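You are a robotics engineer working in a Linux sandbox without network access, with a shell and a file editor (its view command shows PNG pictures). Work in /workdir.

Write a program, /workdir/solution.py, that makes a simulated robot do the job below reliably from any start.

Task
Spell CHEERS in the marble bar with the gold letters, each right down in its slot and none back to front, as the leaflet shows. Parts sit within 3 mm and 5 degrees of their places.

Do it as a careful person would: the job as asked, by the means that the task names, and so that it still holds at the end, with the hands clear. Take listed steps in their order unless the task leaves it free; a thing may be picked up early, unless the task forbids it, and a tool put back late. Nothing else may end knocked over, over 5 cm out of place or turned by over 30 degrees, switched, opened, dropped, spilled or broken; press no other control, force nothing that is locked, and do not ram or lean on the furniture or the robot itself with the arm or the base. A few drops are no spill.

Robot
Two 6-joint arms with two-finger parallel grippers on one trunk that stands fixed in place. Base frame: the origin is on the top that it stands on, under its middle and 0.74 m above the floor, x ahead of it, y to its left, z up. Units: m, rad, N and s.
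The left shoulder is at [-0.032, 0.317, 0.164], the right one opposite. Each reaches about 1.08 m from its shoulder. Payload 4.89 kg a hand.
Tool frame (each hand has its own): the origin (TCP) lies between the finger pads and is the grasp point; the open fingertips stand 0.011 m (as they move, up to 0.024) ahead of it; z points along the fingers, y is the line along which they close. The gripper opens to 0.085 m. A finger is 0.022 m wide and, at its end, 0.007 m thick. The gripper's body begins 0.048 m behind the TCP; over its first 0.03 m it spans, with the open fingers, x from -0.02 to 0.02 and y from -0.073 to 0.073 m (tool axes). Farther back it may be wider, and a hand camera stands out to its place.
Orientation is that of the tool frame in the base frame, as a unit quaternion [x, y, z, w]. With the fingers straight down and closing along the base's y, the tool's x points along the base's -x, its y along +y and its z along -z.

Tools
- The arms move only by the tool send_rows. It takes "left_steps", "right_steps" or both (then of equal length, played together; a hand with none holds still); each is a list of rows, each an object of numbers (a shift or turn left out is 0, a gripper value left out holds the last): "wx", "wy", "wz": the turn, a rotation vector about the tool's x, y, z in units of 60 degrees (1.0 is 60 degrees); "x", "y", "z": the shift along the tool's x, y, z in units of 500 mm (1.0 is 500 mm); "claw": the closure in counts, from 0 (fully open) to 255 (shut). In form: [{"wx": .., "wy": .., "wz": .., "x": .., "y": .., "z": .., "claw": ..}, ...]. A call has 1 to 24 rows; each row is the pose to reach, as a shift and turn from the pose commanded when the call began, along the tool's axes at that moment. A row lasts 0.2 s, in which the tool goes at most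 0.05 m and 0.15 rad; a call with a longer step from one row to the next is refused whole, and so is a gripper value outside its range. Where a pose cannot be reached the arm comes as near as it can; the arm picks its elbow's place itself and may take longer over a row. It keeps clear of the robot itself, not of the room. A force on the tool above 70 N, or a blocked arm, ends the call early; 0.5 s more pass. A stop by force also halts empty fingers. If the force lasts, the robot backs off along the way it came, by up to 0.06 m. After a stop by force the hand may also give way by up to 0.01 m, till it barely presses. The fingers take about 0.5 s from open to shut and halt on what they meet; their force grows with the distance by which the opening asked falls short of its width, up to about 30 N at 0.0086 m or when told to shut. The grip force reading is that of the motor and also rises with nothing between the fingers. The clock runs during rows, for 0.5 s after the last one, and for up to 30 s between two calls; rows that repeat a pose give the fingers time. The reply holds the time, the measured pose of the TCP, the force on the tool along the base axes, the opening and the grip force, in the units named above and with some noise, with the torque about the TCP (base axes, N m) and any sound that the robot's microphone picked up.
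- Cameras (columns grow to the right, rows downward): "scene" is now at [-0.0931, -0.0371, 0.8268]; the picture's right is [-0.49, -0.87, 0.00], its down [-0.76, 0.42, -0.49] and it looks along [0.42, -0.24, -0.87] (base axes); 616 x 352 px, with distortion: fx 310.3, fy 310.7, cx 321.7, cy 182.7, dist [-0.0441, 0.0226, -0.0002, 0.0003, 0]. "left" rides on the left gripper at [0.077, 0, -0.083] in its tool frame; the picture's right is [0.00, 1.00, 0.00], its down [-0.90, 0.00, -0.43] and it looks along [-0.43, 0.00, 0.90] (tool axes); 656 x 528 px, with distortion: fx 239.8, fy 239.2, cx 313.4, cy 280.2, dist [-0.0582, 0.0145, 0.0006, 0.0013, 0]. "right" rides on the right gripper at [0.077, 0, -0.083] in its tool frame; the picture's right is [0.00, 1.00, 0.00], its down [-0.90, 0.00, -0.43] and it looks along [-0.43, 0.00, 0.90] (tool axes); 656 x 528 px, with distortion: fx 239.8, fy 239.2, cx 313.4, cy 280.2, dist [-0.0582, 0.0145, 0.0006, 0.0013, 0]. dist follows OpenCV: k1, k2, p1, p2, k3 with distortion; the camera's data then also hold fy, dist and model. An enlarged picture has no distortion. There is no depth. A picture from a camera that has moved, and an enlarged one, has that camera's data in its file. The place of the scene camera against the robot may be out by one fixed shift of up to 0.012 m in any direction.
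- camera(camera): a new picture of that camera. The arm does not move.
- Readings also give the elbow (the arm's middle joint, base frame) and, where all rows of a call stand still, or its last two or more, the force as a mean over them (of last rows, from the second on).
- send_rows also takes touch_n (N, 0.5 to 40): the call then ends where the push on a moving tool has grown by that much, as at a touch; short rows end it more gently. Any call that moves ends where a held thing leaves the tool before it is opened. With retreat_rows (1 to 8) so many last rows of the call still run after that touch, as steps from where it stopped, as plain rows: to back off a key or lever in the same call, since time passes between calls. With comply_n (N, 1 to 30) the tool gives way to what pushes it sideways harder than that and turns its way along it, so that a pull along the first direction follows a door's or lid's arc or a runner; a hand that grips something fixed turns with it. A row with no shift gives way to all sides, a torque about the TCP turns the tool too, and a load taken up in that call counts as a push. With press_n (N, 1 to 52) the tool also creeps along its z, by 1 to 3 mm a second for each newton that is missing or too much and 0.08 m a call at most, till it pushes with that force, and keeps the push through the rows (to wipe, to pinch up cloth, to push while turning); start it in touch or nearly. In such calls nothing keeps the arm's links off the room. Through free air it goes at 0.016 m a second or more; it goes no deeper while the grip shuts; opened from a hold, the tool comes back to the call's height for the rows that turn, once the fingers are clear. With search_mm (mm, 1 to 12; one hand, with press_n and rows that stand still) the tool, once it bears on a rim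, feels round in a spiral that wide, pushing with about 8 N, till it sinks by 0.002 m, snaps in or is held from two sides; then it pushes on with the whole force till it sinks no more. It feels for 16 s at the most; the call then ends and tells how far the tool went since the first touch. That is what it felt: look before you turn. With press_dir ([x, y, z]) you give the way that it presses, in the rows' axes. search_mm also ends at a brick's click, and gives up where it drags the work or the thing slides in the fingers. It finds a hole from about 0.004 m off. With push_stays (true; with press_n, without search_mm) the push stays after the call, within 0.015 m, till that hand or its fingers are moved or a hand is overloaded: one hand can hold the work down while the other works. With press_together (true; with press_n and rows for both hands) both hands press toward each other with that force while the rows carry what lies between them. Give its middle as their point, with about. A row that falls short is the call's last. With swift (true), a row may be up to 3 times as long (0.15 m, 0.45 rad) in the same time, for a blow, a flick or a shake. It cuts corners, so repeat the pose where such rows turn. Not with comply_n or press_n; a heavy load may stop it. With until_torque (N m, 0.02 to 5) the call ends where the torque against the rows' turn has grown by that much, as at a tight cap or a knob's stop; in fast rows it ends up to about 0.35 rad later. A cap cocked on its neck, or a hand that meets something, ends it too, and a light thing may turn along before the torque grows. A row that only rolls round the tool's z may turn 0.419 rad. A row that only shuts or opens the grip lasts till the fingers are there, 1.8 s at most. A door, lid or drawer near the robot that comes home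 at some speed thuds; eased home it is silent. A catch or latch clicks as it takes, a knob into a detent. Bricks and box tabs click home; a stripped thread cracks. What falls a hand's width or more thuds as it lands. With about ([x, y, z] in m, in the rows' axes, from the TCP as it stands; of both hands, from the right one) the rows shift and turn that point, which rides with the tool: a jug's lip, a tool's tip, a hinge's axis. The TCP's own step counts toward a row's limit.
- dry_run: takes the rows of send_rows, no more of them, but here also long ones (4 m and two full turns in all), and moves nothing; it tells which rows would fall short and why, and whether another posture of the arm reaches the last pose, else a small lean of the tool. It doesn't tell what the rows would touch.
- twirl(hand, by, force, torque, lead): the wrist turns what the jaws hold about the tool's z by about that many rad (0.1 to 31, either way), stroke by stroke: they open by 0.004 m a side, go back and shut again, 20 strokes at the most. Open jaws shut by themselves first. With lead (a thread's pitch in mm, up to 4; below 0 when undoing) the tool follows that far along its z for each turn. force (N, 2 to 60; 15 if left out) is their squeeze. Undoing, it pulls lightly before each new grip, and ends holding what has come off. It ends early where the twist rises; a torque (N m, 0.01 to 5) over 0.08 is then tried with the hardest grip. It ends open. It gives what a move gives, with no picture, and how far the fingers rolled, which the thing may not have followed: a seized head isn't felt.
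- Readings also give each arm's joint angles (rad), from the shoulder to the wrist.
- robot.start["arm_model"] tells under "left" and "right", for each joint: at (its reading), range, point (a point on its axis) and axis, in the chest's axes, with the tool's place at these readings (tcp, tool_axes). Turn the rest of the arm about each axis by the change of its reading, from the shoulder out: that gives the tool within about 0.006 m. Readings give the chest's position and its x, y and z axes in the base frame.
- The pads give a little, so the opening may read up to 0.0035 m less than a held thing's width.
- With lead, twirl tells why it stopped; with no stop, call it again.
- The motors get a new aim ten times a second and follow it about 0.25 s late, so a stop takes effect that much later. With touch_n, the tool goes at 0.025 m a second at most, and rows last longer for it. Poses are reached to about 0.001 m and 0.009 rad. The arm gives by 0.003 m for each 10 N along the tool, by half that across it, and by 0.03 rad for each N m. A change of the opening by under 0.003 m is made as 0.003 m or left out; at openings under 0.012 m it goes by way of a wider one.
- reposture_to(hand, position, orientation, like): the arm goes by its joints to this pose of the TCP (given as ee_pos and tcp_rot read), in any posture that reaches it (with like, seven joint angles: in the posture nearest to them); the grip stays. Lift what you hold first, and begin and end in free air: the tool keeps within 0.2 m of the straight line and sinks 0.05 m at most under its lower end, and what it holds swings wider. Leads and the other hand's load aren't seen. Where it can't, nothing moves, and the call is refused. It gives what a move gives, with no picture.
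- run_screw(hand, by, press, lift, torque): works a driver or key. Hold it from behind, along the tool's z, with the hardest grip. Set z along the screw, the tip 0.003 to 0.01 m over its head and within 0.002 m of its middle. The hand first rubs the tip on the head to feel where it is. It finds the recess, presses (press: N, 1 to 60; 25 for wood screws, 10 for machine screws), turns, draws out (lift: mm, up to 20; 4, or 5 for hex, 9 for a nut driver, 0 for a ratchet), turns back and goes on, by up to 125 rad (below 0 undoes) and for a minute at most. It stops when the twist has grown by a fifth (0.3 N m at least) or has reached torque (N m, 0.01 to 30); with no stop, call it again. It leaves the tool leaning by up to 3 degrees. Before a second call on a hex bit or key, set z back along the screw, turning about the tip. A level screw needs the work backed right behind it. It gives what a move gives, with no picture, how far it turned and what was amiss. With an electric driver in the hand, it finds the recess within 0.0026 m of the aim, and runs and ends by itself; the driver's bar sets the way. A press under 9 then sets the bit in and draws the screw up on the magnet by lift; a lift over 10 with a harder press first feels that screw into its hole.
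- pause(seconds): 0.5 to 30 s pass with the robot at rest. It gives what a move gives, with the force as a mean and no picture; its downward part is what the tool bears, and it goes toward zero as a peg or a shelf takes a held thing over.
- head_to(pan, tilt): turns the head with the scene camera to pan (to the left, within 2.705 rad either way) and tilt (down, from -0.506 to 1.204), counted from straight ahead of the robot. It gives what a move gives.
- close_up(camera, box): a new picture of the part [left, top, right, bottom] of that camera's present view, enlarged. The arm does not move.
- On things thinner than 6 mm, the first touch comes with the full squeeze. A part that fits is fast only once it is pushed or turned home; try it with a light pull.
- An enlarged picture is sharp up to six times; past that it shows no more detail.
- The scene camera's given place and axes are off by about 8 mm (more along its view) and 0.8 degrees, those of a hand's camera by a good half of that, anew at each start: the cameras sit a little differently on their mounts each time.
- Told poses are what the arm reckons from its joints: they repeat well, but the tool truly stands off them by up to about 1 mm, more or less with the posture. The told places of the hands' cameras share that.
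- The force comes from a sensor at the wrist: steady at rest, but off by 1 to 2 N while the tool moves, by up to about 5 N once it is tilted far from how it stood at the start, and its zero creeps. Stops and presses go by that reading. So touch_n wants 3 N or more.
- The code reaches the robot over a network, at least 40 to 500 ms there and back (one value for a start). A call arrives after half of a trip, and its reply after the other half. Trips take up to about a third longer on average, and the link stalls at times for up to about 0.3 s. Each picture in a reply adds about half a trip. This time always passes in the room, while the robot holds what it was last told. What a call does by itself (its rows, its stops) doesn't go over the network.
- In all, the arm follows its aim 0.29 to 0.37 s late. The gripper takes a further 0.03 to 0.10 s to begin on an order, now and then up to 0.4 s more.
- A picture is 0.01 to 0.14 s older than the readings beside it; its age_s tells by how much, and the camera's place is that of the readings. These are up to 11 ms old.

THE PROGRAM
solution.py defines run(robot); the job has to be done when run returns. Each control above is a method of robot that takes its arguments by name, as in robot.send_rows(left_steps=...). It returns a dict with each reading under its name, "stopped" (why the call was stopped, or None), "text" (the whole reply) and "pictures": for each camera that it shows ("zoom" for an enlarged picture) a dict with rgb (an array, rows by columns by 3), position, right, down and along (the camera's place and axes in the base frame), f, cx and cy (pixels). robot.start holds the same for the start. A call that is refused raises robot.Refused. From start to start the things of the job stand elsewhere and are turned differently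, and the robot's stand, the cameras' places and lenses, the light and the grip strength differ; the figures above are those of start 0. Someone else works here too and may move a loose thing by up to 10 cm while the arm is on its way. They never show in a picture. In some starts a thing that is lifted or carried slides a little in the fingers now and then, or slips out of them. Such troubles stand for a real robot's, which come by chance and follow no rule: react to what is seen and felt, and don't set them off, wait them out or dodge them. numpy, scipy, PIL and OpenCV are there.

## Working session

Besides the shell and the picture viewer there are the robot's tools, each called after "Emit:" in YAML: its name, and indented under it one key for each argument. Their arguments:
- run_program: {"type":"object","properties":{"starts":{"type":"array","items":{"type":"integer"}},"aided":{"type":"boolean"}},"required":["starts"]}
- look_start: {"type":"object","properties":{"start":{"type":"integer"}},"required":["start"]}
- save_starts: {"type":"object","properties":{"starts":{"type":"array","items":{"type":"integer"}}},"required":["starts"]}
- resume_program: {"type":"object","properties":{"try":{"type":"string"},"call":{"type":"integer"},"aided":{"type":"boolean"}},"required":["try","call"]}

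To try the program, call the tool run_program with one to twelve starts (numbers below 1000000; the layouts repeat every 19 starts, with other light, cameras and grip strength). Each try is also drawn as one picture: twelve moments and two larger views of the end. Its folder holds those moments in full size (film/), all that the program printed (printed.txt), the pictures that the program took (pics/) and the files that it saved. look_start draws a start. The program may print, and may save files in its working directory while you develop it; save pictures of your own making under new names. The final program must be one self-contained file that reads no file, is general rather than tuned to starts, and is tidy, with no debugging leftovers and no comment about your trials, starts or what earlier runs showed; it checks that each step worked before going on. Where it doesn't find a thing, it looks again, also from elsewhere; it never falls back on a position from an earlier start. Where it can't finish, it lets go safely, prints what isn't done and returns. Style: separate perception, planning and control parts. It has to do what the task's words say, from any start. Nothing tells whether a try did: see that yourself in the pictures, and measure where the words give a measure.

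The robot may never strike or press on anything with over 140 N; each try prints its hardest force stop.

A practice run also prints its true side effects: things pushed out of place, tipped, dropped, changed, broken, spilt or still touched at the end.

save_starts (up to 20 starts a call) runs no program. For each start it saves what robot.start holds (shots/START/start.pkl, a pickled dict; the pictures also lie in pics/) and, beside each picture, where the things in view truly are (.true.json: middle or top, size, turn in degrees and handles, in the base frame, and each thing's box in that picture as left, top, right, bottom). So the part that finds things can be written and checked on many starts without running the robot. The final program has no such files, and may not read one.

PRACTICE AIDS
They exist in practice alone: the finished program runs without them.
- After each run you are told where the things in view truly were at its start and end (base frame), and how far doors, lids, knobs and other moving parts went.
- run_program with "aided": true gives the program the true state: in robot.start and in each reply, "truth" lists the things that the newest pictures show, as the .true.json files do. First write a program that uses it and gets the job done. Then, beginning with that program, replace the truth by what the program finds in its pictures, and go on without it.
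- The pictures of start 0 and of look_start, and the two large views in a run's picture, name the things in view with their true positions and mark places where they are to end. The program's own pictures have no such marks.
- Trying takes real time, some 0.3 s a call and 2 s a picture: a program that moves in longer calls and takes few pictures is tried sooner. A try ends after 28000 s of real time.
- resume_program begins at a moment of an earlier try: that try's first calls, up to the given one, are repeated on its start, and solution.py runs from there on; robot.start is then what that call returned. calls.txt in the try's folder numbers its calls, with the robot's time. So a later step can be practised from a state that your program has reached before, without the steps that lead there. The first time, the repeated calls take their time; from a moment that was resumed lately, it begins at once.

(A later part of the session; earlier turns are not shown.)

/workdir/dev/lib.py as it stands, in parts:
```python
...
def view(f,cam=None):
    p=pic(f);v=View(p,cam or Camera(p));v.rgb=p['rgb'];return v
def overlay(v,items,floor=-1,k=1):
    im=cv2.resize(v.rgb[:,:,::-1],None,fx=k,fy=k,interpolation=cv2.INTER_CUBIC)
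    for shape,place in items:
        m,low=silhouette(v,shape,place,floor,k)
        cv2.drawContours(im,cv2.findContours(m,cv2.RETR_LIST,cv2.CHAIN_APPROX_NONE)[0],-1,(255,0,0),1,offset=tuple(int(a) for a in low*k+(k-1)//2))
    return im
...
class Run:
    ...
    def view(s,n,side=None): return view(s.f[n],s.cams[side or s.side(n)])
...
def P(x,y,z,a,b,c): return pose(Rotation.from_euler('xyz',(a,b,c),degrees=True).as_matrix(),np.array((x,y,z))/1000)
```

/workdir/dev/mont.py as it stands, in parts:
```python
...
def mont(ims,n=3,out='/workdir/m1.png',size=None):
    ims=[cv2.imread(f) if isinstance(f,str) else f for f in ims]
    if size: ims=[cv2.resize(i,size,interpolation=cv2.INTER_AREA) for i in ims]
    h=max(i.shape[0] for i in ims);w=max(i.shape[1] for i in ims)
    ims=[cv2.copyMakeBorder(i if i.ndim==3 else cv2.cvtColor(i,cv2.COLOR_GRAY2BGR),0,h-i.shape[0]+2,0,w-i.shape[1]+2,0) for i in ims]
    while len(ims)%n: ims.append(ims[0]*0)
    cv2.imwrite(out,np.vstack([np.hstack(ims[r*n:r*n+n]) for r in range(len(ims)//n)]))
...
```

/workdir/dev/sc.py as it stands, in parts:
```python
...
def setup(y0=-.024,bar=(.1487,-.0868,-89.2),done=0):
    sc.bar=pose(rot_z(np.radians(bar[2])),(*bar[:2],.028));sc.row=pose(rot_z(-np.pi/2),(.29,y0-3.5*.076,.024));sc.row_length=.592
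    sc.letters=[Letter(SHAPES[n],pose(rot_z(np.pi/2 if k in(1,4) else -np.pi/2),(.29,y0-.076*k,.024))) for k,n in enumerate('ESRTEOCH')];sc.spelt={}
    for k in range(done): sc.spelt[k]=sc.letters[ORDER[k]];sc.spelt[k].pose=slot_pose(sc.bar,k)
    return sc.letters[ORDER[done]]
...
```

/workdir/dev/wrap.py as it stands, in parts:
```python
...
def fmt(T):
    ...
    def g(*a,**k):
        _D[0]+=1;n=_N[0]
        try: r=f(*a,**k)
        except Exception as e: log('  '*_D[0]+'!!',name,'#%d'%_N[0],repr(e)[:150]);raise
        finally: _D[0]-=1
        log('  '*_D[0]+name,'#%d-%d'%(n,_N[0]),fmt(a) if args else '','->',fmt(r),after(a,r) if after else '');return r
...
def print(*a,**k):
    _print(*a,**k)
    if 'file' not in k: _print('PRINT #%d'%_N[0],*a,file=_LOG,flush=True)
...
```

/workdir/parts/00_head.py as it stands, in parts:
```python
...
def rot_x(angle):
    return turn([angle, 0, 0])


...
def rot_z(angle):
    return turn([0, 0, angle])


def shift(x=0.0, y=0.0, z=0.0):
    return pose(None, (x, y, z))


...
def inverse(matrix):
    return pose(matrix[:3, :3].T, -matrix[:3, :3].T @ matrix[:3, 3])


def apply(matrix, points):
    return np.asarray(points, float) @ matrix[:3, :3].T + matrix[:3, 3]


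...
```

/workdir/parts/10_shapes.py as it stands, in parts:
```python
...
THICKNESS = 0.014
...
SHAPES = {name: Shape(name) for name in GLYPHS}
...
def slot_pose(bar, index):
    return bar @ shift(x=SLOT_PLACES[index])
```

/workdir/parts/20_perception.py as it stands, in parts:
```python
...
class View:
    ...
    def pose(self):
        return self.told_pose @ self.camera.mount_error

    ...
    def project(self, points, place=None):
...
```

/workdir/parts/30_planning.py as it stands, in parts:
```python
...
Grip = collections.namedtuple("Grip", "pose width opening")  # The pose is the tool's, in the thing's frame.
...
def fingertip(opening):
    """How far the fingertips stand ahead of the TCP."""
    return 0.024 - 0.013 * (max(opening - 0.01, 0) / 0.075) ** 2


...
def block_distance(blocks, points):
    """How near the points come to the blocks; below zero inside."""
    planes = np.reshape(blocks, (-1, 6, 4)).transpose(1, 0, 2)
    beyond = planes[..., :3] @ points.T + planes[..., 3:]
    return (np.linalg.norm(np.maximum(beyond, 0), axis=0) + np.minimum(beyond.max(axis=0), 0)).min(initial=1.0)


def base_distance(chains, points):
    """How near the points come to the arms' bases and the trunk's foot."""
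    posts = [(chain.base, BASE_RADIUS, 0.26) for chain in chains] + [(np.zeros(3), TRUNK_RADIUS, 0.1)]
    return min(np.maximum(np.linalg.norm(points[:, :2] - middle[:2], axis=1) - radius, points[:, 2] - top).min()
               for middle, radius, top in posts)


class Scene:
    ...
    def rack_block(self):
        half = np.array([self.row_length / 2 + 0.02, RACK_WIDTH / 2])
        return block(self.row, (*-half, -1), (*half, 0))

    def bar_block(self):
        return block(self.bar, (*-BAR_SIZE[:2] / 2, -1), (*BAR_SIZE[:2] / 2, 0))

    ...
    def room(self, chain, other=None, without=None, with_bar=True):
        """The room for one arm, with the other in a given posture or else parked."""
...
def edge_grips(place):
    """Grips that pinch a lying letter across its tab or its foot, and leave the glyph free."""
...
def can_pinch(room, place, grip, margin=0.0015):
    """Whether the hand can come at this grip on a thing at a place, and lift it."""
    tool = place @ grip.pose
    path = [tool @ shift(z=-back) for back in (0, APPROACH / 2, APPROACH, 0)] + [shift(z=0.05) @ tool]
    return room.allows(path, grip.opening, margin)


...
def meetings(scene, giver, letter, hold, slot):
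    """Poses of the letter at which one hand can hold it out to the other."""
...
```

```bash
cd /workdir; L=runs/024_start10/log.txt; grep -E "feel #(11[4-9]|79[1-7]|81[4-9]|87[0-9]|90[0-4]|65[0-9]|66[0-2])|@(11[4-9]|79[1-7]|87[0-9]|90[0-4]|66[0-2])|approach #87" $L | cut -c1-230; python3 - <<'E'
exec(open('/workdir/dev/sc.py').read())
r=Run('024_start10');ims=[]
for ns,name,p in (((102,108),'C',P(244,-341,20,-92,-31,22)),((857,860),'R',P(235,-157,7,90,0,-132))):
  ks=[k for k in r.f if ns[0]-3<=k<=ns[0]+20][:3]
  for n in ks:
    v=r.view(n);im=overlay(v,[(SHAPES[name],p)],k=2);c=(v.project(apply(p,(0,0,.03)))*2).astype(int);x,y=np.clip(c-(220,170),0,None);ims.append(im[y:y+340,x:x+440])
mont(ims,3)
E
```

```text
    feel #117-118 [right (225.5 -280.9 56.6 | 180.0 -40.1 -67.8) 4] -> False (225.7 -280.3 56.8 | 180.0 -40.2 -67.4) F [-0.9 -0.4  1.4]
    feel #118-119 [right (200.6 -219.8 56.8 | 180.0 -40.1 -67.8) 8] -> False (200.5 -220.2 57.0 | 179.9 -39.8 -67.8) F [-1.1 -0.6  0.3]
    feel #659-660 [left (235.7 -308.6 58.6 | -159.9 0.0 -0.3) 4] -> False (235.2 -309.3 58.8 | -160.1 -0.0 -0.5) F [-1.1 -0.7  1.5]
    feel #660-661 [left (235.5 -344.6 58.8 | -159.9 0.0 -0.3) 8] -> False (235.7 -344.2 58.6 | -160.1 0.0 0.0) F [-1.   0.1  0.3]
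       @662 send_rows {} ["left hand out of reach, approached as far as the arm can: row 4 (row 4: the arm would meet the robot's body; short by 0.01 m and 0.0 rad)", 'F [-1.2, -0.1, 0.9] T [-0.03, -0.08, -0.06] w 0.0 at [0.2359, 
    feel #794-795 [left (158.2 -222.4 58.0 | -180.0 0.0 -112.8) 4] -> False (158.6 -222.7 58.1 | -180.0 0.0 -112.6) F [ 0.6 -1.1 -0.4]
    feel #795-796 [left (183.8 -161.5 58.1 | -180.0 0.0 -112.8) 8] -> False (184.0 -161.7 58.0 | -180.0 -0.2 -112.6) F [ 0.2 -1.4  0.8]
    feel #817-818 [left (170.7 -171.1 58.0 | 180.0 0.0 -135.3) 4] -> True (170.5 -172.1 63.2 | 179.9 0.3 -135.3) F [ 0.3 -1.5  0.7]
    feel #818-819 [left (196.3 -145.8 63.2 | 180.0 0.0 -135.3) 8] -> False (196.6 -145.6 63.2 | 180.0 0.3 -135.4) F [-0.2 -1.   0. ]
    approach #870-874 [J left R(235.5 -157.6 7.0 | 90.0 0.0 -132.5) G56(0.0 16.5 7.9 | 180.0 72.8 90.0)] -> True 
           @879 send_rows {'touch_n': 6} ["stopped in row 9 (left hand): the force on the tool changed by as much as was asked; the commanded pose now lies on the row's line, as far along as th", 'F [-0.2, -1.9, -0.8] T [0.23, 0.0
      feel #878-879 [left (230.4 -151.9 24.6 | 180.0 -17.2 -42.4) 6] -> True (227.7 -149.2 36.8 | 179.7 -17.1 -42.3) F [-0.2 -1.9 -0.8]
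    feel #902-903 [left (196.9 -175.0 30.0 | 180.0 0.0 -0.3) 4] -> False (197.0 -174.9 30.0 | 179.8 -0.0 -0.3) F [ 0.7 -1.   0.7]
    feel #903-904 [left (197.1 -139.0 30.0 | 180.0 0.0 -0.3) 8] -> False (196.8 -139.0 30.2 | -180.0 -0.3 -0.3) F [-0.1 -1.6  0.2]
```

View /workdir/m1.png

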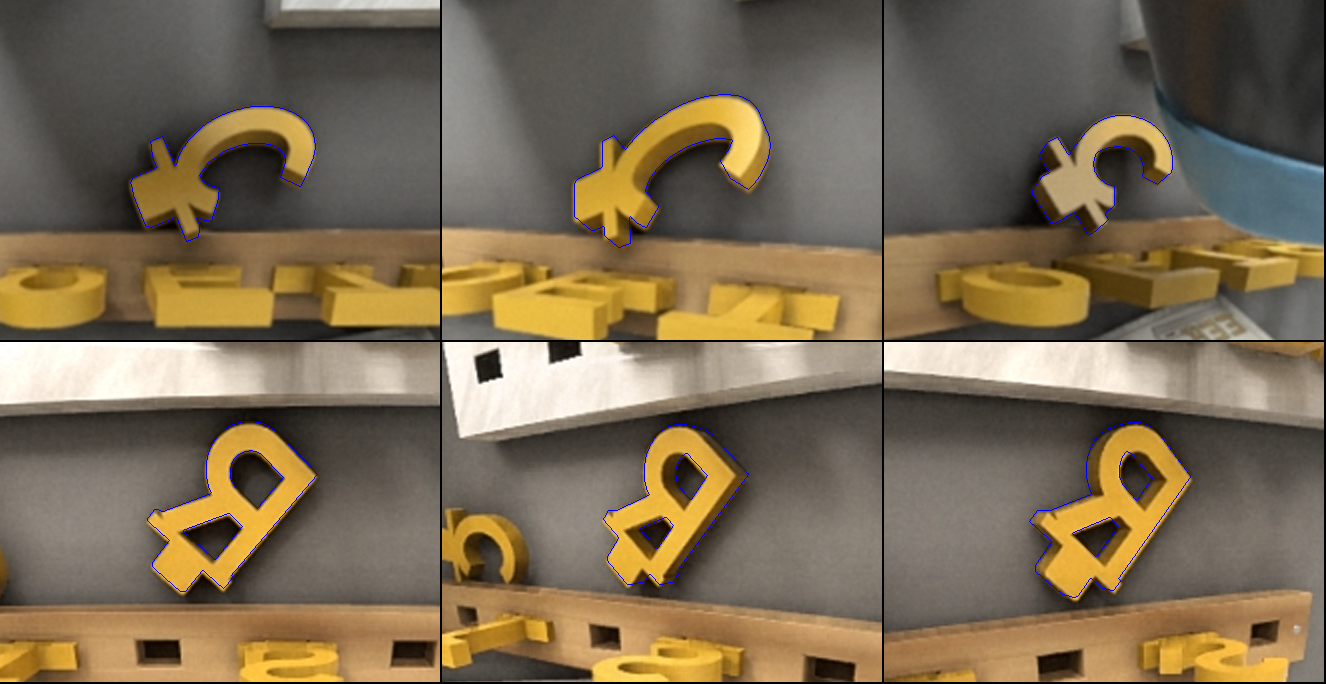

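```bash
cd /workdir; cat > dev/mc.py <<'E'
exec(open('/workdir/dev/sc.py').read())
def flat_poses(n,seed,xr=(.16,.27),yr=(-.45,.12)):
    rng=np.random.default_rng(seed)
    while n:
        ix=rng.integers(6);L=setup(-.024,(.124,-.086,-89),ix)
        p=pose(rot_z(rng.uniform(0,6.3)),(rng.uniform(*xr),rng.uniform(*yr),.007))@pose(rot_x(rng.choice([-1,1])*np.pi/2))@shift(z=-.03)
        sk=apply(p,L.shape.skin)
        if block_distance([sc.bar_block(),sc.rack_block()],sk)<0 or base_distance(sc.chains,sk)<-.02: continue
        L.pose=p;n-=1;yield ix,L
E
cat > dev/t16.py <<'E'
exec(open('/workdir/dev/mc.py').read())
def width_grips(L,zs):
    place=L.pose;side=-np.sign(place[2,1])
    for lean,z in itertools.product((0,.3,-.3),zs):
        x=L.shape.edge_points[np.abs(L.shape.edge_points[:,2]-z)<.009,0];w=np.ptp(x)
        ahead=np.array([0,side*np.cos(lean),np.sin(lean)]);depth=THICKNESS/2-.002-.011*abs(ahead[2])
        for closing in np.outer((1,-1),(1,0,0)):
            tool=pose(np.column_stack([np.cross(closing,ahead),closing,ahead]),((x.min()+x.max())/2,side*depth,z+.004*np.tan(lean)))
            yield Grip(tool@shift(z=-fingertip(w)),w,w+.009)
res=[]
for ix,L in flat_poses(60,0):
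    rooms=[sc.room(c,without=L) for c in sc.chains];slot=slot_pose(sc.bar,ix)
    def ok(gs,meet):
        return any(can_pinch(r,L.pose,g) and (not meet or next(meetings(sc,r.chain,L,inverse(g.pose),slot),None) is not None) for r in rooms for g in gs)
    a=ok(list(edge_grips(L.pose)),True);b=a or ok(list(width_grips(L,(.024,.042))),True);c=b or ok(list(width_grips(L,(.024,.042,.057,.069))),False)
    res.append((a,b,c))
    if not a: print(L.shape.name,fmt(L.pose),b,c)
print(np.mean(res,0))
E
time python3 dev/t16.py
```

```text
H (242.0 -8.3 7.0 | 90.0 0.0 -30.5) False True
S (156.8 -429.3 7.0 | -90.0 0.0 -72.6) False False
H (232.2 105.3 7.0 | -90.0 0.0 -96.9) False True
S (201.2 109.7 7.0 | -90.0 0.0 -165.5) False True
E (226.4 133.8 7.0 | -90.0 0.0 155.1) False True
C (177.5 83.7 7.0 | 90.0 0.0 60.3) False True
H (237.2 -376.5 7.0 | 90.0 0.0 -131.1) False True
H (185.9 102.5 7.0 | -90.0 0.0 -68.3) False False
E (234.2 -359.7 7.0 | -90.0 0.0 150.7) False False
H (221.5 117.9 7.0 | -90.0 0.0 -106.0) False False
E (186.3 -383.1 7.0 | 90.0 0.0 33.9) False False
E (245.0 27.7 7.0 | 90.0 0.0 -61.9) False True
R (213.7 -405.3 7.0 | 90.0 0.0 158.5) False False
H (227.2 -370.9 7.0 | -90.0 0.0 6.5) False False
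E (190.9 -201.7 7.0 | 90.0 0.0 38.8) False True
H (241.0 -188.6 7.0 | -90.0 0.0 127.3) False True
E (191.3 -198.2 7.0 | 90.0 0.0 31.3) False True
S (159.5 -475.1 7.0 | -90.0 0.0 -21.5) False False
S (187.9 -6.5 7.0 | -90.0 0.0 -2.4) False False
R (184.1 -78.9 7.0 | -90.0 0.0 -134.4) False True
C (200.0 -406.3 7.0 | 90.0 0.0 -141.0) False False
R (174.6 -316.2 7.0 | 90.0 0.0 143.8) False True
E (233.3 -127.2 7.0 | 90.0 0.0 -13.2) False True
R (185.5 -350.3 7.0 | -90.0 0.0 -80.8) False True
S (162.0 -415.5 7.0 | -90.0 0.0 -152.7) False False
H (146.8 -338.3 7.0 | 90.0 0.0 93.7) False False
S (232.7 -382.1 7.0 | -90.0 0.0 27.6) False True
E (187.7 -127.8 7.0 | 90.0 0.0 150.6) False True
S (241.7 -207.9 7.0 | -90.0 0.0 154.1) False True
S (235.2 -159.1 7.0 | -90.0 0.0 136.0) False True
S (293.9 57.1 7.0 | -90.0 0.0 55.9) False True
E (224.3 142.7 7.0 | -90.0 0.0 147.7) False True
[0.4667 0.4667 0.8   ]
real	3m32.371s
user	3m27.526s
sys	0m0.179s
```

```bash
cd /workdir; ls; ls parts dev runs | head -120; wc -l parts/*.py; cat build.sh
```

```text
__pycache__
build.sh
dev
m1.png
m2.png
parts
pics
runs
shots
solution.py
start0
truth.py
dev:
b1.py
base.py
calib0.py
cam.py
col.py
drop.py
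e1.py
e2.py
e3.py
ed.py
lib.py
mc.py
mkresume.py
mont.py
parts_v1
sc.py
sum.sh
t1.py
t10.py
t11.py
t12.py
t13.py
t14.py
t15.py
t16.py
t2.py
t3.py
t4.py
t5.py
t6.py
t7.py
t8.py
t9.py
wrap.py
x1.py
x2.py
x3.py
x4.py
x5.py
x6.py
x7.py

parts:
00_head.py
10_shapes.py
20_perception.py
30_planning.py
40_control.py

runs:
002_start1
003_start17
004_start12
005_start16
006_start16
007_start0
007_start16
007_start2
007_start3
007_start5
007_start6
008_start6
009_start6
010_start6
011_start6
012_start0
012_start13
012_start16
012_start6
013_start0
013_start13
013_start16
013_start4
013_start6
013_start9
014_start16
015_start6
016_start13
016_start6
017_start3
017_start6
018_start13
018_start16
018_start4
018_start6
019_start16
020_start16
021_start16
022_start16
023_start2
023_start3
023_start5
023_start9
024_start1
024_start10
024_start12
024_start15
024_start17
024_start7
  127 parts/00_head.py
  128 parts/10_shapes.py
  402 parts/20_perception.py
  502 parts/30_planning.py
  609 parts/40_control.py
 1768 total
#!/bin/bash
# ./build.sh [extra dev files]  -> solution.py ; no args = final
cd /workdir; cat parts/*.py "$@" > solution.py; python3 -m py_compile solution.py && wc -l solution.py
```

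```bash
cd /workdir; cat parts/00_head.py parts/10_shapes.py
```

```text
"""Spell CHEERS in the marble bar with the gold letters.

The file has five parts: geometry, the shapes of the things, perception,
planning and control.  Lengths are in metres, angles in radians, and a pose
is a 4 x 4 matrix in the base frame unless its name says otherwise.
"""
import collections
import contextlib
import functools
import itertools

import cv2
import numpy as np
from scipy import ndimage
from scipy.optimize import least_squares
from scipy.spatial.distance import cdist
from scipy.spatial.transform import Rotation

WORD = "CHEERS"


class Trouble(Exception):
    """A step did not work; the text says why."""


@contextlib.contextmanager
def reported():
    """Say what went wrong in a block, and go on after it."""
    try:
        yield
    except Trouble as trouble:
        print(f"Trouble: {trouble}.")


# ======================================================================
# Geometry
# ======================================================================

UP = np.array([0.0, 0.0, 1.0])


def pose(rotation=None, position=(0, 0, 0)):
    matrix = np.eye(4)
    if rotation is not None:
        matrix[:3, :3] = rotation
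    matrix[:3, 3] = position
    return matrix


def turn(vector):
    return cv2.Rodrigues(np.asarray(vector, float))[0]


def rot_x(angle):
    return turn([angle, 0, 0])


def rot_y(angle):
    return turn([0, angle, 0])


def rot_z(angle):
    return turn([0, 0, angle])


def shift(x=0.0, y=0.0, z=0.0):
    return pose(None, (x, y, z))


def nudge(six):
    """The pose made of a shift (three numbers) and a rotation vector (three more)."""
    return pose(turn(six[3:6]), six[:3])


def inverse(matrix):
    return pose(matrix[:3, :3].T, -matrix[:3, :3].T @ matrix[:3, 3])


def apply(matrix, points):
    return np.asarray(points, float) @ matrix[:3, :3].T + matrix[:3, 3]


def unit(vector):
    return np.asarray(vector, float) / np.linalg.norm(vector)


def heading(matrix):
    return np.arctan2(matrix[1, 0], matrix[0, 0])


def wrap(angle):
    return (angle + np.pi) % (2 * np.pi) - np.pi


def rotation_between(first, second):
    return Rotation.from_matrix(first[:3, :3].T @ second[:3, :3]).as_rotvec()


def gap(first, second):
    """Distance and angle between two poses."""
    return (np.linalg.norm(first[:3, 3] - second[:3, 3]),
            np.linalg.norm(rotation_between(first, second)))


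def at_height(matrix, height):
    return shift(z=height - matrix[2, 3]) @ matrix


def box_points(low, high, spacing):
    sides = [np.linspace(a, b, int(np.ceil((b - a) / spacing)) + 1) for a, b in zip(low, high)]
    return np.stack(np.meshgrid(*sides, indexing="ij"), axis=-1).reshape(-1, 3)


def steps_between(start, end, length, angle):
    """Evenly spaced poses after start, up to end."""
    vector = rotation_between(start, end)
    travel = end[:3, 3] - start[:3, 3]
    count = int(np.ceil(max(np.linalg.norm(travel) / length, np.linalg.norm(vector) / angle, 1e-6)))
    return [pose(start[:3, :3] @ turn(vector * k / count), start[:3, 3] + travel * k / count)
            for k in range(1, count + 1)]


def steps_along(start, waypoints, length, angle):
    steps = []
    for waypoint in waypoints:
        steps += steps_between(steps[-1] if steps else start, waypoint, length, angle)
    return steps


# ======================================================================
# Shapes of the things
# ======================================================================
# A letter's frame has its origin under the middle of the foot, x in the
# reading direction and z up.  The bar's frame has its origin in the middle
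# of its top, x in the reading direction and z up.

THICKNESS = 0.014
STROKE = 0.012
LETTER_HEIGHT = 0.079
FOOT_HALF, FOOT_HEIGHT = 0.028, 0.007
TAB_HALF, TAB_LENGTH, TAB_CHAMFER = 0.012, 0.018, 0.002

BAR_SIZE = np.array([0.41, 0.07, 0.028])
SLOT_SIZE = np.array([0.025, 0.015])
SLOT_PITCH, SLOT_BEVEL = 0.066, 0.001
SLOT_PLACES = (np.arange(len(WORD)) - (len(WORD) - 1) / 2) * SLOT_PITCH

RACK_HEIGHT, RACK_WIDTH = 0.024, 0.044


def arc(x, z, half_width, half_height, start, end):
    angles = np.radians(np.linspace(start, end, 40))
    return list(zip(x + half_width * np.cos(angles), z + half_height * np.sin(angles)))


STEM = [(-0.02, 0.005), (-0.02, 0.079)]
GLYPHS = {  # The middle lines of the strokes.  O and T are the set's spare letters.
    "C": [arc(0.002, 0.042, 0.022, 0.031, 45, 315)],
    "H": [STEM, [(0.02, 0.005), (0.02, 0.079)], [(-0.02, 0.042), (0.02, 0.042)]],
    "E": [STEM, [(-0.02, 0.011), (0.024, 0.011)], [(-0.02, 0.042), (0.016, 0.042)],
          [(-0.02, 0.073), (0.024, 0.073)]],
    "R": [STEM, [(-0.02, 0.073)] + arc(0.002, 0.056, 0.017, 0.017, 90, -90) + [(-0.02, 0.039)],
          [(0.0, 0.039), (0.0195, 0.005)]],
    "S": [arc(0, 0.0575, 0.019, 0.0155, 20, 270) + arc(0, 0.0265, 0.02, 0.0155, 90, -160)[1:]],
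    "O": [arc(0, 0.042, 0.02, 0.031, 0, 370)],
    "T": [[(0, 0.005), (0, 0.079)], [(-0.025, 0.073), (0.025, 0.073)]],
}


class Shape:
    """A letter's body: its glyph, foot and tab, drawn out to the thickness."""

    GRID = 0.0001
    CORNER = np.array([-0.06, -0.05])

    def __init__(self, name):
        self.name = name
        drawing = self._draw(GLYPHS[name])
        contours = cv2.findContours(drawing, cv2.RETR_LIST, cv2.CHAIN_APPROX_NONE)[0]
        self.rings = [cv2.approxPolyDP(contour, 1.5, True)[:, 0] * self.GRID + self.CORNER
                      for contour in contours if len(contour) > 50]
        self.field = self.GRID * (cv2.distanceTransform(1 - drawing, cv2.DIST_L2, 5)
                                  - cv2.distanceTransform(drawing, cv2.DIST_L2, 5))
        self.symmetric = (drawing[:, 1:] != drawing[:, :0:-1]).sum() < 0.02 * drawing.sum()
        # The outline's corners on the front and on the back, and which corner follows which.
        self.corners = np.array([np.insert(np.vstack(self.rings), 1, y, axis=1)
                                 for y in (-THICKNESS / 2, THICKNESS / 2)])
        self.ring_ends = np.cumsum([len(ring) for ring in self.rings])
        self.following = np.concatenate([np.roll(np.arange(end - len(ring), end), -1)
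                                         for ring, end in zip(self.rings, self.ring_ends)])
        self.edge_points, self.edge_directions = self._edges()
        self.skin = self.edge_points[::5]
        core = box_points((-FOOT_HALF, 0, -TAB_LENGTH), (FOOT_HALF, 0, LETTER_HEIGHT), 0.005)
        self.core = core[self.distance(core) < -0.001]

    def _draw(self, strokes):
        drawing = np.zeros((1600, 1200), np.uint8)
        side = [(TAB_HALF - TAB_CHAMFER, -TAB_LENGTH), (TAB_HALF, TAB_CHAMFER - TAB_LENGTH),
                (TAB_HALF, 0), (FOOT_HALF, 0), (FOOT_HALF, FOOT_HEIGHT)]
        patches = [np.array(side + [(-x, z) for x, z in side[::-1]])]
        for line in map(np.array, strokes):
            along = np.diff(line, axis=0)
            along /= np.linalg.norm(along, axis=1)[:, None]
            along = np.vstack([along[:1], along]) + np.vstack([along, along[-1:]])
            across = along[:, ::-1] * [1, -1] / np.linalg.norm(along, axis=1)[:, None] * STROKE / 2
            patches += [np.vstack([(line + across)[k:k + 2], (line - across)[k:k + 2][::-1]])
                        for k in range(len(line) - 1)]
        for patch in patches:
            cv2.fillPoly(drawing, [np.rint((patch - self.CORNER) / self.GRID).astype(np.int32)], 1)
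        return drawing

    def _edges(self):
        """Points along every edge of the body, and the edge's direction at each."""
        points, directions = [], []
        for ring in self.rings:
            for start, end in zip(ring, np.roll(ring, -1, axis=0)):
                count = max(1, round(np.linalg.norm(end - start) / 0.002))
                (dx, dz) = unit(end - start)
                for x, z in start + np.outer((np.arange(count) + 0.5) / count, end - start):
                    points += [(x, y, z) for y in (-THICKNESS / 2, THICKNESS / 2)]
                    directions += [(dx, 0, dz)] * 2
                points += [(start[0], y, start[1]) for y in np.linspace(-0.3, 0.3, 4) * THICKNESS]
                directions += [(0, 1, 0)] * 4
        return np.array(points), np.array(directions, float)

    def distance(self, points):
        """How far points, given in the letter's frame, are outside its body."""
        cell = (points[:, ::2] - self.CORNER) / self.GRID
        inside = np.clip(cell, 0, np.array(self.field.shape[::-1]) - 1).astype(int)
        flat = self.field[inside[:, 1], inside[:, 0]] + np.abs(cell - inside).max(axis=1) * self.GRID
        return np.maximum(flat, np.abs(points[:, 1]) - THICKNESS / 2)


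SHAPES = {name: Shape(name) for name in GLYPHS}


class Letter:
    """One of the gold letters, and where it was last seen."""

    def __init__(self, shape, place):
        self.shape = shape
        self.pose = place

    @property
    def middle(self):
        return apply(self.pose, (0, 0, 0.035))


def floor_under(place):
    """The height below which a letter at rest is hidden: an upright one may have its tab in a socket."""
    return place[2, 3] if place[2, 2] > 0.9 else -1.0


def slot_pose(bar, index):
    return bar @ shift(x=SLOT_PLACES[index])
```

```bash
cd /workdir; cat parts/20_perception.py
```

```text
# ======================================================================
# Perception
# ======================================================================

class Camera:
    """What has been learnt about one hand's camera."""

    def __init__(self, picture):
        pixels = picture["rgb"].reshape(-1, 3).astype(np.float32)
        pixels = pixels[(pixels.mean(axis=1) > 70) & (pixels.max(axis=1) < 240)]
        self.cast = np.median(pixels / pixels.mean(axis=1)[:, None], axis=0)
        self.mount_error = np.eye(4)
        self.calibrated = False


class View:
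    """A picture, the place from which it was taken, and its colours."""

    def __init__(self, picture, camera):
        self.camera = camera
        left, _, right = np.linalg.svd(np.column_stack([picture[key] for key in ("right", "down", "along")]))
        self.told_pose = pose(left @ right, picture["position"])
        self.focal = np.array([picture["f"], picture.get("fy", picture["f"])], float)
        self.centre = np.array([picture["cx"], picture["cy"]], float)
        self.distortion = np.array(picture.get("dist", np.zeros(5)), float)
        self.size = np.array(picture["rgb"].shape[1::-1])

        colours = cv2.GaussianBlur(picture["rgb"].astype(np.float32), (0, 0), 0.6) / camera.cast
        red, green, blue = cv2.split(colours)
        self.grey = colours.mean(axis=2)
        self.yellow = green - blue
        self.saturation = self.yellow / (green + blue + 20)
        hue = self.yellow / np.maximum(red - blue, 1)
        self.gold = np.clip((hue - 0.56) / 0.06, 0, 1) * np.clip((self.saturation - 0.22) / 0.1, 0, 1)
        sheen = np.clip((hue - 0.55) / 0.04, 0, 1) * np.clip((self.saturation - 0.03) / 0.03, 0, 1)
        other = (1 - np.maximum(self.gold, sheen)) * np.clip((self.grey - 35) / 25, 0, 1)
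        # +1 speaks for a letter and -1 against; pale sheen says little, and black like the fingers nothing.
        self.evidence = np.maximum(self.gold, 0.4 * sheen) - other

    @property
    def pose(self):
        return self.told_pose @ self.camera.mount_error

    def scale_at(self, point):
        """Pixels to the metre."""
        return self.focal[0] / np.linalg.norm(self.pose[:3, 3] - point)

    def project(self, points, place=None):
        local = apply(inverse(self.pose if place is None else place), points)
        x, y = np.moveaxis(local[..., :2] / np.maximum(local[..., 2:], 0.01), -1, 0)
        k1, k2, p1, p2, _ = self.distortion
        square = x * x + y * y
        gain = 1 + square * (k1 + square * k2)
        bent = np.stack([x * gain + 2 * p1 * x * y + p2 * (square + 2 * x * x),
                         y * gain + 2 * p2 * x * y + p1 * (square + 2 * y * y)], axis=-1)
        return np.clip(bent * self.focal + self.centre, -3000, 3000)

    def rays(self, pixels):
        lens = np.array([[self.focal[0], 0, self.centre[0]], [0, self.focal[1], self.centre[1]], [0, 0, 1]])
        flat = cv2.undistortPoints(np.asarray(pixels, float).reshape(-1, 1, 2), lens, self.distortion)[:, 0]
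        rays = np.insert(flat, 2, 1, axis=1) @ self.pose[:3, :3].T
        return rays / np.linalg.norm(rays, axis=1)[:, None]

    def onto_level(self, pixels, height):
        """Where the rays through these pixels meet a level plane."""
        rays = self.rays(pixels)
        return self.pose[:3, 3] + rays * (height - self.pose[2, 3]) / np.minimum(rays[:, 2:], -0.01)

    def discount(self, balls, radius):
        """Let nothing speak against a letter where balls round these points may hide it."""
        grid = np.stack(np.meshgrid(np.arange(2, self.size[0], 4), np.arange(2, self.size[1], 4)), axis=-1)
        offsets = balls - self.pose[:3, 3]
        hidden = self.rays(grid) @ offsets.T > np.sqrt(np.maximum((offsets ** 2).sum(axis=1) - radius ** 2, 0))
        hidden = cv2.resize(hidden.any(axis=1).reshape(grid.shape[:2]).astype(np.uint8), tuple(map(int, self.size)))
        self.evidence = np.where(hidden, self.gold, self.evidence)

    def blank_out(self, letters):
        """Let the gold of these letters say nothing about any other."""
        known = np.zeros(self.evidence.shape, np.uint8)
        for letter in letters:
            mask, (left, top) = silhouette(self, letter.shape, letter.pose, floor_under(letter.pose))
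            known[top:top + mask.shape[0], left:left + mask.shape[1]] |= mask
        self.evidence[(cv2.dilate(known, np.ones((7, 7), np.uint8)) > 0) & (self.evidence > 0)] = 0
        return self

    def edge_normals(self, points, directions):
        """The pixels of points on edges, and the unit normals of those edges in the picture."""
        pixels = self.project(points)
        normals = (self.project(points + 1e-4 * directions) - pixels)[:, ::-1] * [1, -1]
        return pixels, normals / (np.linalg.norm(normals, axis=1)[:, None] + 1e-12)


def sample(image, pixels, outside=np.nan):
    """The image's values at an array (rows, columns, 2) of pixels."""
    return cv2.remap(image, pixels.astype(np.float32), None, cv2.INTER_LINEAR, borderValue=outside)


def steepest_rise(image, pixels, normals, reach):
    """The places near the pixels where the image rises most along the normals, and by how much."""
    offsets = np.arange(-reach - 2, reach + 2.01, 0.25)
    profiles = sample(image, pixels[:, None] + offsets[:, None] * normals[:, None])
    rises = np.nan_to_num(profiles[:, 8:] - profiles[:, :-8])
    offsets = offsets[4:-4]
    strength = rises.max(axis=1)
    near_peak = np.abs(offsets - offsets[rises.argmax(axis=1), None]) < 2
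    weights = np.clip(rises - strength[:, None] / 2, 1e-9, None) * near_peak
    return pixels + normals * (weights @ offsets / weights.sum(axis=1))[:, None], strength


# ---------------------------------------------------------------- the bar

def slot_marks(view):
    """The black oblongs of a slot's size in pale surroundings: their middles and headings."""
    around = cv2.morphologyEx(view.grey, cv2.MORPH_CLOSE, np.ones((41, 41), np.uint8))
    dark = ((view.grey < 0.4 * around) & (around > 80)).astype(np.uint8)
    marks = []
    for contour in cv2.findContours(dark, cv2.RETR_LIST, cv2.CHAIN_APPROX_NONE)[0]:
        if len(contour) < 12:
            continue
        outline = view.onto_level(contour, BAR_SIZE[2])[:, :2].astype(np.float32)
        middle, (length, width), angle = cv2.minAreaRect(outline)
        if length < width:
            length, width, angle = width, length, angle + 90
        if not (0.017 < length < 0.031 and 0.008 < width < 0.02):
            continue
        place = pose(rot_z(np.radians(angle)), (*middle, BAR_SIZE[2]))
        ring = view.project(apply(place, [[(x, y, 0) for x in (-0.015, 0, 0.015) for y in (-0.014, 0.014)]]))
        if np.median(sample(view.saturation, ring)) < 0.1 and np.median(sample(view.grey, ring)) > 80:
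            marks.append((place[:3, 3], np.radians(angle)))
    return marks


def bar_guesses(views, free):
    """Rough poses of the bar that put a mark on each of its free slots, the likeliest first."""
    marks = [mark for view in views for mark in slot_marks(view)]
    middles = np.array([middle for middle, _ in marks])
    guesses = []
    for (first, angle), (last, _) in itertools.product(marks, marks if len(free) > 1 else marks[:1]):
        if len(free) > 1:
            angle = np.arctan2(last[1] - first[1], last[0] - first[0])
        if np.sin(angle) > 0:  # The word reads from the robot's left to its right.
            angle += np.pi
        bar = pose(rot_z(angle), first) @ shift(x=-SLOT_PLACES[free[0]])
        error = max(np.linalg.norm(middles - slot_pose(bar, index)[:3, 3], axis=1).min() for index in free)
        if error < 0.01:
            guesses.append((error, bar))
    return [bar for _, bar in sorted(guesses, key=lambda guess: guess[0])]


def slot_rims(free):
    """Points round these slots in the bar's frame, and the rim's direction at each."""
    points, directions = [], []
    for index, side in itertools.product(free, (-1, 1)):
        for share in np.linspace(-0.33, 0.33, 5):
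            points += [(SLOT_PLACES[index] + share * SLOT_SIZE[0], side * SLOT_SIZE[1] / 2, -SLOT_BEVEL),
                       (SLOT_PLACES[index] + side * SLOT_SIZE[0] / 2, share * SLOT_SIZE[1], -SLOT_BEVEL)]
            directions += [(side, 0, 0), (0, -side, 0)]
    return np.array(points), np.array(directions, float)


def fit_bar(views, bar, free, calibrate=False):
    """Fit the bar to the rims of its free slots; with calibrate, the camera's mount too.

    Returns the bar's pose and, for each free slot, the share of its rim that fits.
    """
    camera = views[0].camera
    points, directions = slot_rims(free)
    count = 10 if calibrate else 4
    mount = np.r_[camera.mount_error[:3, 3], rotation_between(np.eye(4), camera.mount_error)]

    def placed(values):
        return bar @ pose(rot_z(values[2]), (values[0], values[1], 0))

    def misses(values, sightings):
        error = nudge(values[4:]) if calibrate else camera.mount_error
        rim = apply(placed(values), points)
        return np.array([((view.project(rim, view.told_pose @ error) - found) * normals).sum(axis=1) + values[3]
                         for view, (found, normals, _) in zip(views, sightings)])

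    def residuals(values, sightings):
        used = np.array([clear for _, _, clear in sightings])
        spread = np.array([0.02, 0.02, 0.05, 0.5] + [0.004] * 3 + [0.008] * 3)[:count]
        return np.r_[misses(values, sightings)[used] / 0.3, values / spread]

    values = np.r_[np.zeros(4), mount][:count]
    for reach in (7, 4, 2, 2):
        sightings = []
        for view in views:
            pixels, normals = view.edge_normals(apply(placed(values), points), directions @ placed(values)[:3, :3].T)
            zoom = max(1, view.scale_at(bar[:3, 3]) / 1500)
            found, strength = steepest_rise(view.grey, pixels, normals, reach * zoom)
            inside = sample(view.grey, (found - 2.5 * normals)[None])[0]
            covered = sample(view.gold, (found + 2.5 * normals)[None])[0] > 0.5
            sightings.append((found, normals, (strength > 30) & (inside < strength) & ~covered))
        values = least_squares(residuals, values, args=(sightings,), loss="cauchy", x_scale="jac").x
        if calibrate:
            camera.mount_error = nudge(values[4:])
    good = (np.abs(misses(values, sightings)) < 1) & np.array([clear for _, _, clear in sightings])
    return placed(values), dict(zip(free, good.reshape(len(views), len(free), -1).mean(axis=2).max(axis=0)))


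def find_bar(views, free):
    """The bar's pose, if the views show all of its free slots."""
    for guess in bar_guesses(views, free)[:8]:
        bar, seen = fit_bar(views, guess, free)
        if np.mean(list(seen.values())) > 0.5:
            return bar
    return None


# ------------------------------------------------------------ the letters

def silhouette(view, shape, place, floor, scale=1):
    """A mask of what the letter shows above the floor, and the pixel of the mask's corner."""
    corners = apply(place, shape.corners)
    corners[..., 2] = np.maximum(corners[..., 2], floor)
    pixels = view.project(corners)
    low = np.clip(pixels.min(axis=(0, 1)) - 3, 0, view.size - 1).astype(int)
    high = np.clip(pixels.max(axis=(0, 1)) + 4, 1, view.size).astype(int)
    mask = np.zeros((high - low)[::-1] * scale, np.uint8)
    front, back = np.rint((pixels - low) * scale * 16).astype(np.int32)
    for face in (front, back):
        cv2.fillPoly(mask, np.split(face, shape.ring_ends[:-1]), 1, shift=4)
    for wall in np.stack([front, front[shape.following], back[shape.following], back], axis=1):
        cv2.fillConvexPoly(mask, wall, 1, shift=4)
    return mask, low


def overlap(views, shape, place, floor=-1.0):
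    """The evidence for the letter at this place: in all, and as a share of the most it could be."""
    total = area = 0.0
    for view in views:
        mask, (left, top) = silhouette(view, shape, place, floor)
        values = view.evidence[top:top + mask.shape[0], left:left + mask.shape[1]][mask > 0]
        total += values.sum()
        area += np.abs(values).sum()
    return total, total / max(area, 30.0)


def outline_sightings(view, shape, place, floor, reach):
    """Points of the letter's silhouette, where gold ends near each, and the outward normals."""
    points = apply(place, shape.edge_points)
    pixels, normals = view.edge_normals(points, shape.edge_directions @ place[:3, :3].T)
    mask, low = silhouette(view, shape, place, floor, scale=3)
    ahead, behind = sample(mask, np.stack([pixels + 0.7 * normals - low, pixels - 0.7 * normals - low]) * 3, 0)
    normals *= np.where(behind, 1, -1)[:, None]
    found, strength = steepest_rise(view.yellow, pixels, -normals, reach)
    inside, outside = sample(view.evidence, np.stack([found - 2 * normals, found + 2.5 * normals]), 0)
    clear = (ahead != behind) & (points[:, 2] > floor - 0.001) & (strength > 8) & (inside > 0.2) & (outside < 0.45)
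    return shape.edge_points[clear], found[clear], normals[clear]


def fit_letter(views, shape, guess, spread, floor=-1.0, reaches=(0.005, 0.003, 0.0015, 0.001)):
    """Fit the letter's silhouette to the gold in the views.

    spread says how far off the guess may be: along and round the letter's three axes.
    """
    spread = np.asarray(spread, float)
    scales = [view.scale_at(apply(guess, (0, 0, 0.04))) for view in views]

    def placed(values):
        return guess @ shift(z=0.04) @ nudge(values[:6] * spread) @ shift(z=-0.04)

    def residuals(values, sightings):
        place = placed(values)
        misses = [(((view.project(apply(place, points)) - found) * normals).sum(axis=1) / scale + values[6] * 2e-4)
                  / (0.0002 + 0.2 / scale) for view, scale, (points, found, normals) in zip(views, scales, sightings)]
        return np.concatenate(misses + [values] * 2)

    values = np.zeros(7)  # The last one is how much wider than life gold looks.
    for reach in reaches:
        sightings = [outline_sightings(view, shape, placed(values), floor, max(2, reach * scale))
                     for view, scale in zip(views, scales)]
        values = least_squares(residuals, values, args=(sightings,), loss="soft_l1", max_nfev=12).x
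    return placed(values)


STANDING = (0.004, 0.004, 0.0001, 0.005, 0.005, 0.03)
SEATED = (0.002, 0.00005, 0.004, 0.001, 0.05, 0.001)
LOOSE = (0.004, 0.004, 0.004, 0.1, 0.1, 0.1)
LYING = (0.002, 0.0001, 0.002, 0.002, 0.03, 0.002)
SEEN_EDGE_ON = (0.0007, 0.003, 0.0003, 0.005, 0.003, 0.01)


def recognise(views, place, spread):
    """The letter that stands near this place, facing either way, and how sure that is (0 to 1)."""
    floor = place[2, 3]
    trials = []
    for shape, facing in itertools.product(SHAPES.values(), (0, np.pi)):
        if facing and shape.symmetric:
            continue
        starts = [place @ pose(rot_z(facing), (x, 0, 0)) for x in np.linspace(-0.006, 0.006, 7)]
        scores = [overlap(views, shape, start, floor)[0] for start in starts]
        trials.append((max(scores), shape, starts[np.argmax(scores)]))
    fits = []
    for _, shape, start in sorted(trials, key=lambda trial: -trial[0])[:4]:
        fitted = fit_letter(views, shape, start, spread, floor)
        fits.append((*overlap(views, shape, fitted, floor), Letter(shape, fitted)))
    (total, share, letter), (runner_up, _, _) = sorted(fits, key=lambda fit: -fit[0])[:2]
    return letter, share, 1 - runner_up / max(total, 1.0)


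def gold_in_all(views, points):
    """For an array (rows, columns, 3) of points: do at least two views show gold, and none deny it?"""
    evidence = np.array([sample(view.evidence, view.project(points), 0) for view in views])
    return ((evidence > 0.5).sum(axis=0) >= 2) & (evidence.min(axis=0) > -0.5)


def find_row(views):
    """The row of standing letters: the pose of its middle on the rack, and its length."""
    x, y = np.meshgrid(np.arange(0.0, 0.7, 0.002), np.arange(-0.9, 0.9, 0.002))
    upright = np.logical_and.reduce([gold_in_all(views, np.stack([x, y, np.full_like(x, RACK_HEIGHT + z)], axis=-1))
                                     for z in (FOOT_HEIGHT, LETTER_HEIGHT - STROKE / 2)])
    spots = np.column_stack([x[upright], y[upright]]).astype(np.float32)
    if len(spots) < 200:
        return None
    dx, dy, x, y = cv2.fitLine(spots, cv2.DIST_WELSCH, 0.004, 1e-4, 1e-3).ravel()
    row = pose(rot_z(np.arctan2(dy, dx) + (np.pi if dy > 0 else 0)), (x, y, RACK_HEIGHT))
    along, across, _ = apply(inverse(row), np.insert(spots, 2, 0, axis=1)).T
    first, last = np.percentile(along[np.abs(across) < 0.01], (0.3, 99.7))
    return row @ shift(x=(first + last) / 2), last - first


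def letter_places(views, row, length):
    """The places along the row where a gold foot stands on the rack, with a gap at either end."""
    along = np.arange(-length / 2 - 0.1, length / 2 + 0.1, 0.002)
    foot = np.linspace(-FOOT_HALF, FOOT_HALF, 29)
    gaps = np.outer((-1, 1), FOOT_HALF + np.linspace(0.002, 0.014, 7)).ravel()

    def mean_evidence(offsets):
        x = along[:, None] + offsets
        points = apply(row, np.stack([x, np.full_like(x, -THICKNESS / 2), np.full_like(x, FOOT_HEIGHT)], axis=-1))
        evidence = np.array([sample(view.evidence, view.project(points), 0) for view in views])
        return (evidence.sum(axis=0) / np.maximum(np.abs(evidence).sum(axis=0), 0.5)).mean(axis=1)

    gold = mean_evidence(foot)
    score = np.where(gold > 0.3, gold - mean_evidence(gaps), 0)
    places = []
    while score.max() > 0.5:
        places.append(along[score.argmax()])
        score[np.abs(along - places[-1]) < 2 * FOOT_HALF] = 0
    return [row @ shift(x=x) for x in sorted(places)]


def find_in_hand(views, shape, tool, expected, floor):
    """The held letter's pose in the tool's frame, which may have slid along the pads, and its share of evidence."""
    closing = np.abs(expected[1, :3])
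    give = 1.0 if len(views) > 1 else 0.1
    spread = np.r_[0.004 * (1 - closing) + 0.001 * give * closing, 0.08 * closing + 0.004 * give]

    def fitted(start):
        place = fit_letter(views, shape, start, spread, floor)
        return (*overlap(views, shape, place, floor), place)

    slides = [tool @ pose(rot_y(angle), offset) @ expected for angle in np.radians(np.arange(-48, 49, 6))
              for offset in box_points((-0.024, 0, -0.016), (0.024, 0, 0.04), 0.004)]
    best = np.argsort(-core_evidence(views, shape, np.array(slides)))[:40]
    starts = sorted((slides[k] for k in best), key=lambda start: -overlap(views, shape, start, floor)[0])
    _, share, place = max(map(fitted, [tool @ expected] + starts[:2]), key=lambda fit: fit[0])
    return inverse(tool) @ place, share


def core_evidence(views, shape, places):
    """For an array of poses, the mean evidence at points inside the letter: a quick, rough overlap."""
    points = np.einsum("nij,kj->nki", places[:, :3, :3], shape.core) + places[:, None, :3, 3]
    return np.mean([sample(view.evidence, view.project(points), 0) for view in views], axis=(0, 2))


def gold_lumps(views, near):
    """The middles of the places round a point where the views agree on gold, the biggest first."""
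    x, y, z = np.meshgrid(np.arange(-0.2, 0.2, 0.004) + near[0], np.arange(-0.3, 0.3, 0.004) + near[1],
                          np.arange(0.005, 0.13, 0.004), indexing="ij")
    points = np.stack([x, y, z], axis=-1)
    gold = gold_in_all(views, points.reshape(len(x), -1, 3)).reshape(x.shape)
    labels, count = ndimage.label(ndimage.binary_dilation(gold, iterations=2))
    lumps = [points[gold & (labels == label)] for label in range(1, count + 1)]
    return [lump.mean(axis=0) for lump in sorted(lumps, key=len, reverse=True) if len(lump) > 80]


def find_loose(views, shape, middle):
    """The pose of a letter that lies, leans or stands anyhow with its middle near a point, and how well it fits."""
    turns = Rotation.from_euler("xyz", list(itertools.product(range(0, 360, 18), range(-90, 91, 18), range(0, 360, 15))),
                                degrees=True).as_matrix()
    places = np.array([pose(rotation, middle - rotation @ shape.core.mean(axis=0)) for rotation in turns])
    for reach, kept in ((0, 1200), (0.008, 200), (0.004, 60), (0.002, 60)):
        moved = np.array([shift(*offset) @ places for offset in box_points((-reach,) * 3, (reach,) * 3, reach or 1)])
        scores = np.array([core_evidence(views, shape, batch) for batch in moved])
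        order = np.argsort(-scores.max(axis=0))[:kept]
        places = moved[scores.argmax(axis=0)[order], order]
    starts = []
    for place in sorted(places, key=lambda place: -overlap(views, shape, place, floor_under(place))[0]):
        if len(starts) < 8 and all(gap(place, start)[1] > 0.45 for start in starts):
            starts.append(place)
    fits = [fit_letter(views, shape, start, LOOSE, floor_under(start), (0.006, 0.004, 0.003, 0.002, 0.001))
            for start in starts]
    place = max(fits, key=lambda place: overlap(views, shape, place, floor_under(place))[0])
    evidence = core_evidence(views, shape, place[None])[0]
    if abs(place[2, 1]) > 0.995 and place[2, 3] < THICKNESS:  # It lies flat on the table.
        place = pose(rot_z(heading(place)) @ rot_x(np.sign(place[2, 1]) * np.pi / 2), (*place[:2, 3], THICKNESS / 2))
    return place, evidence
```

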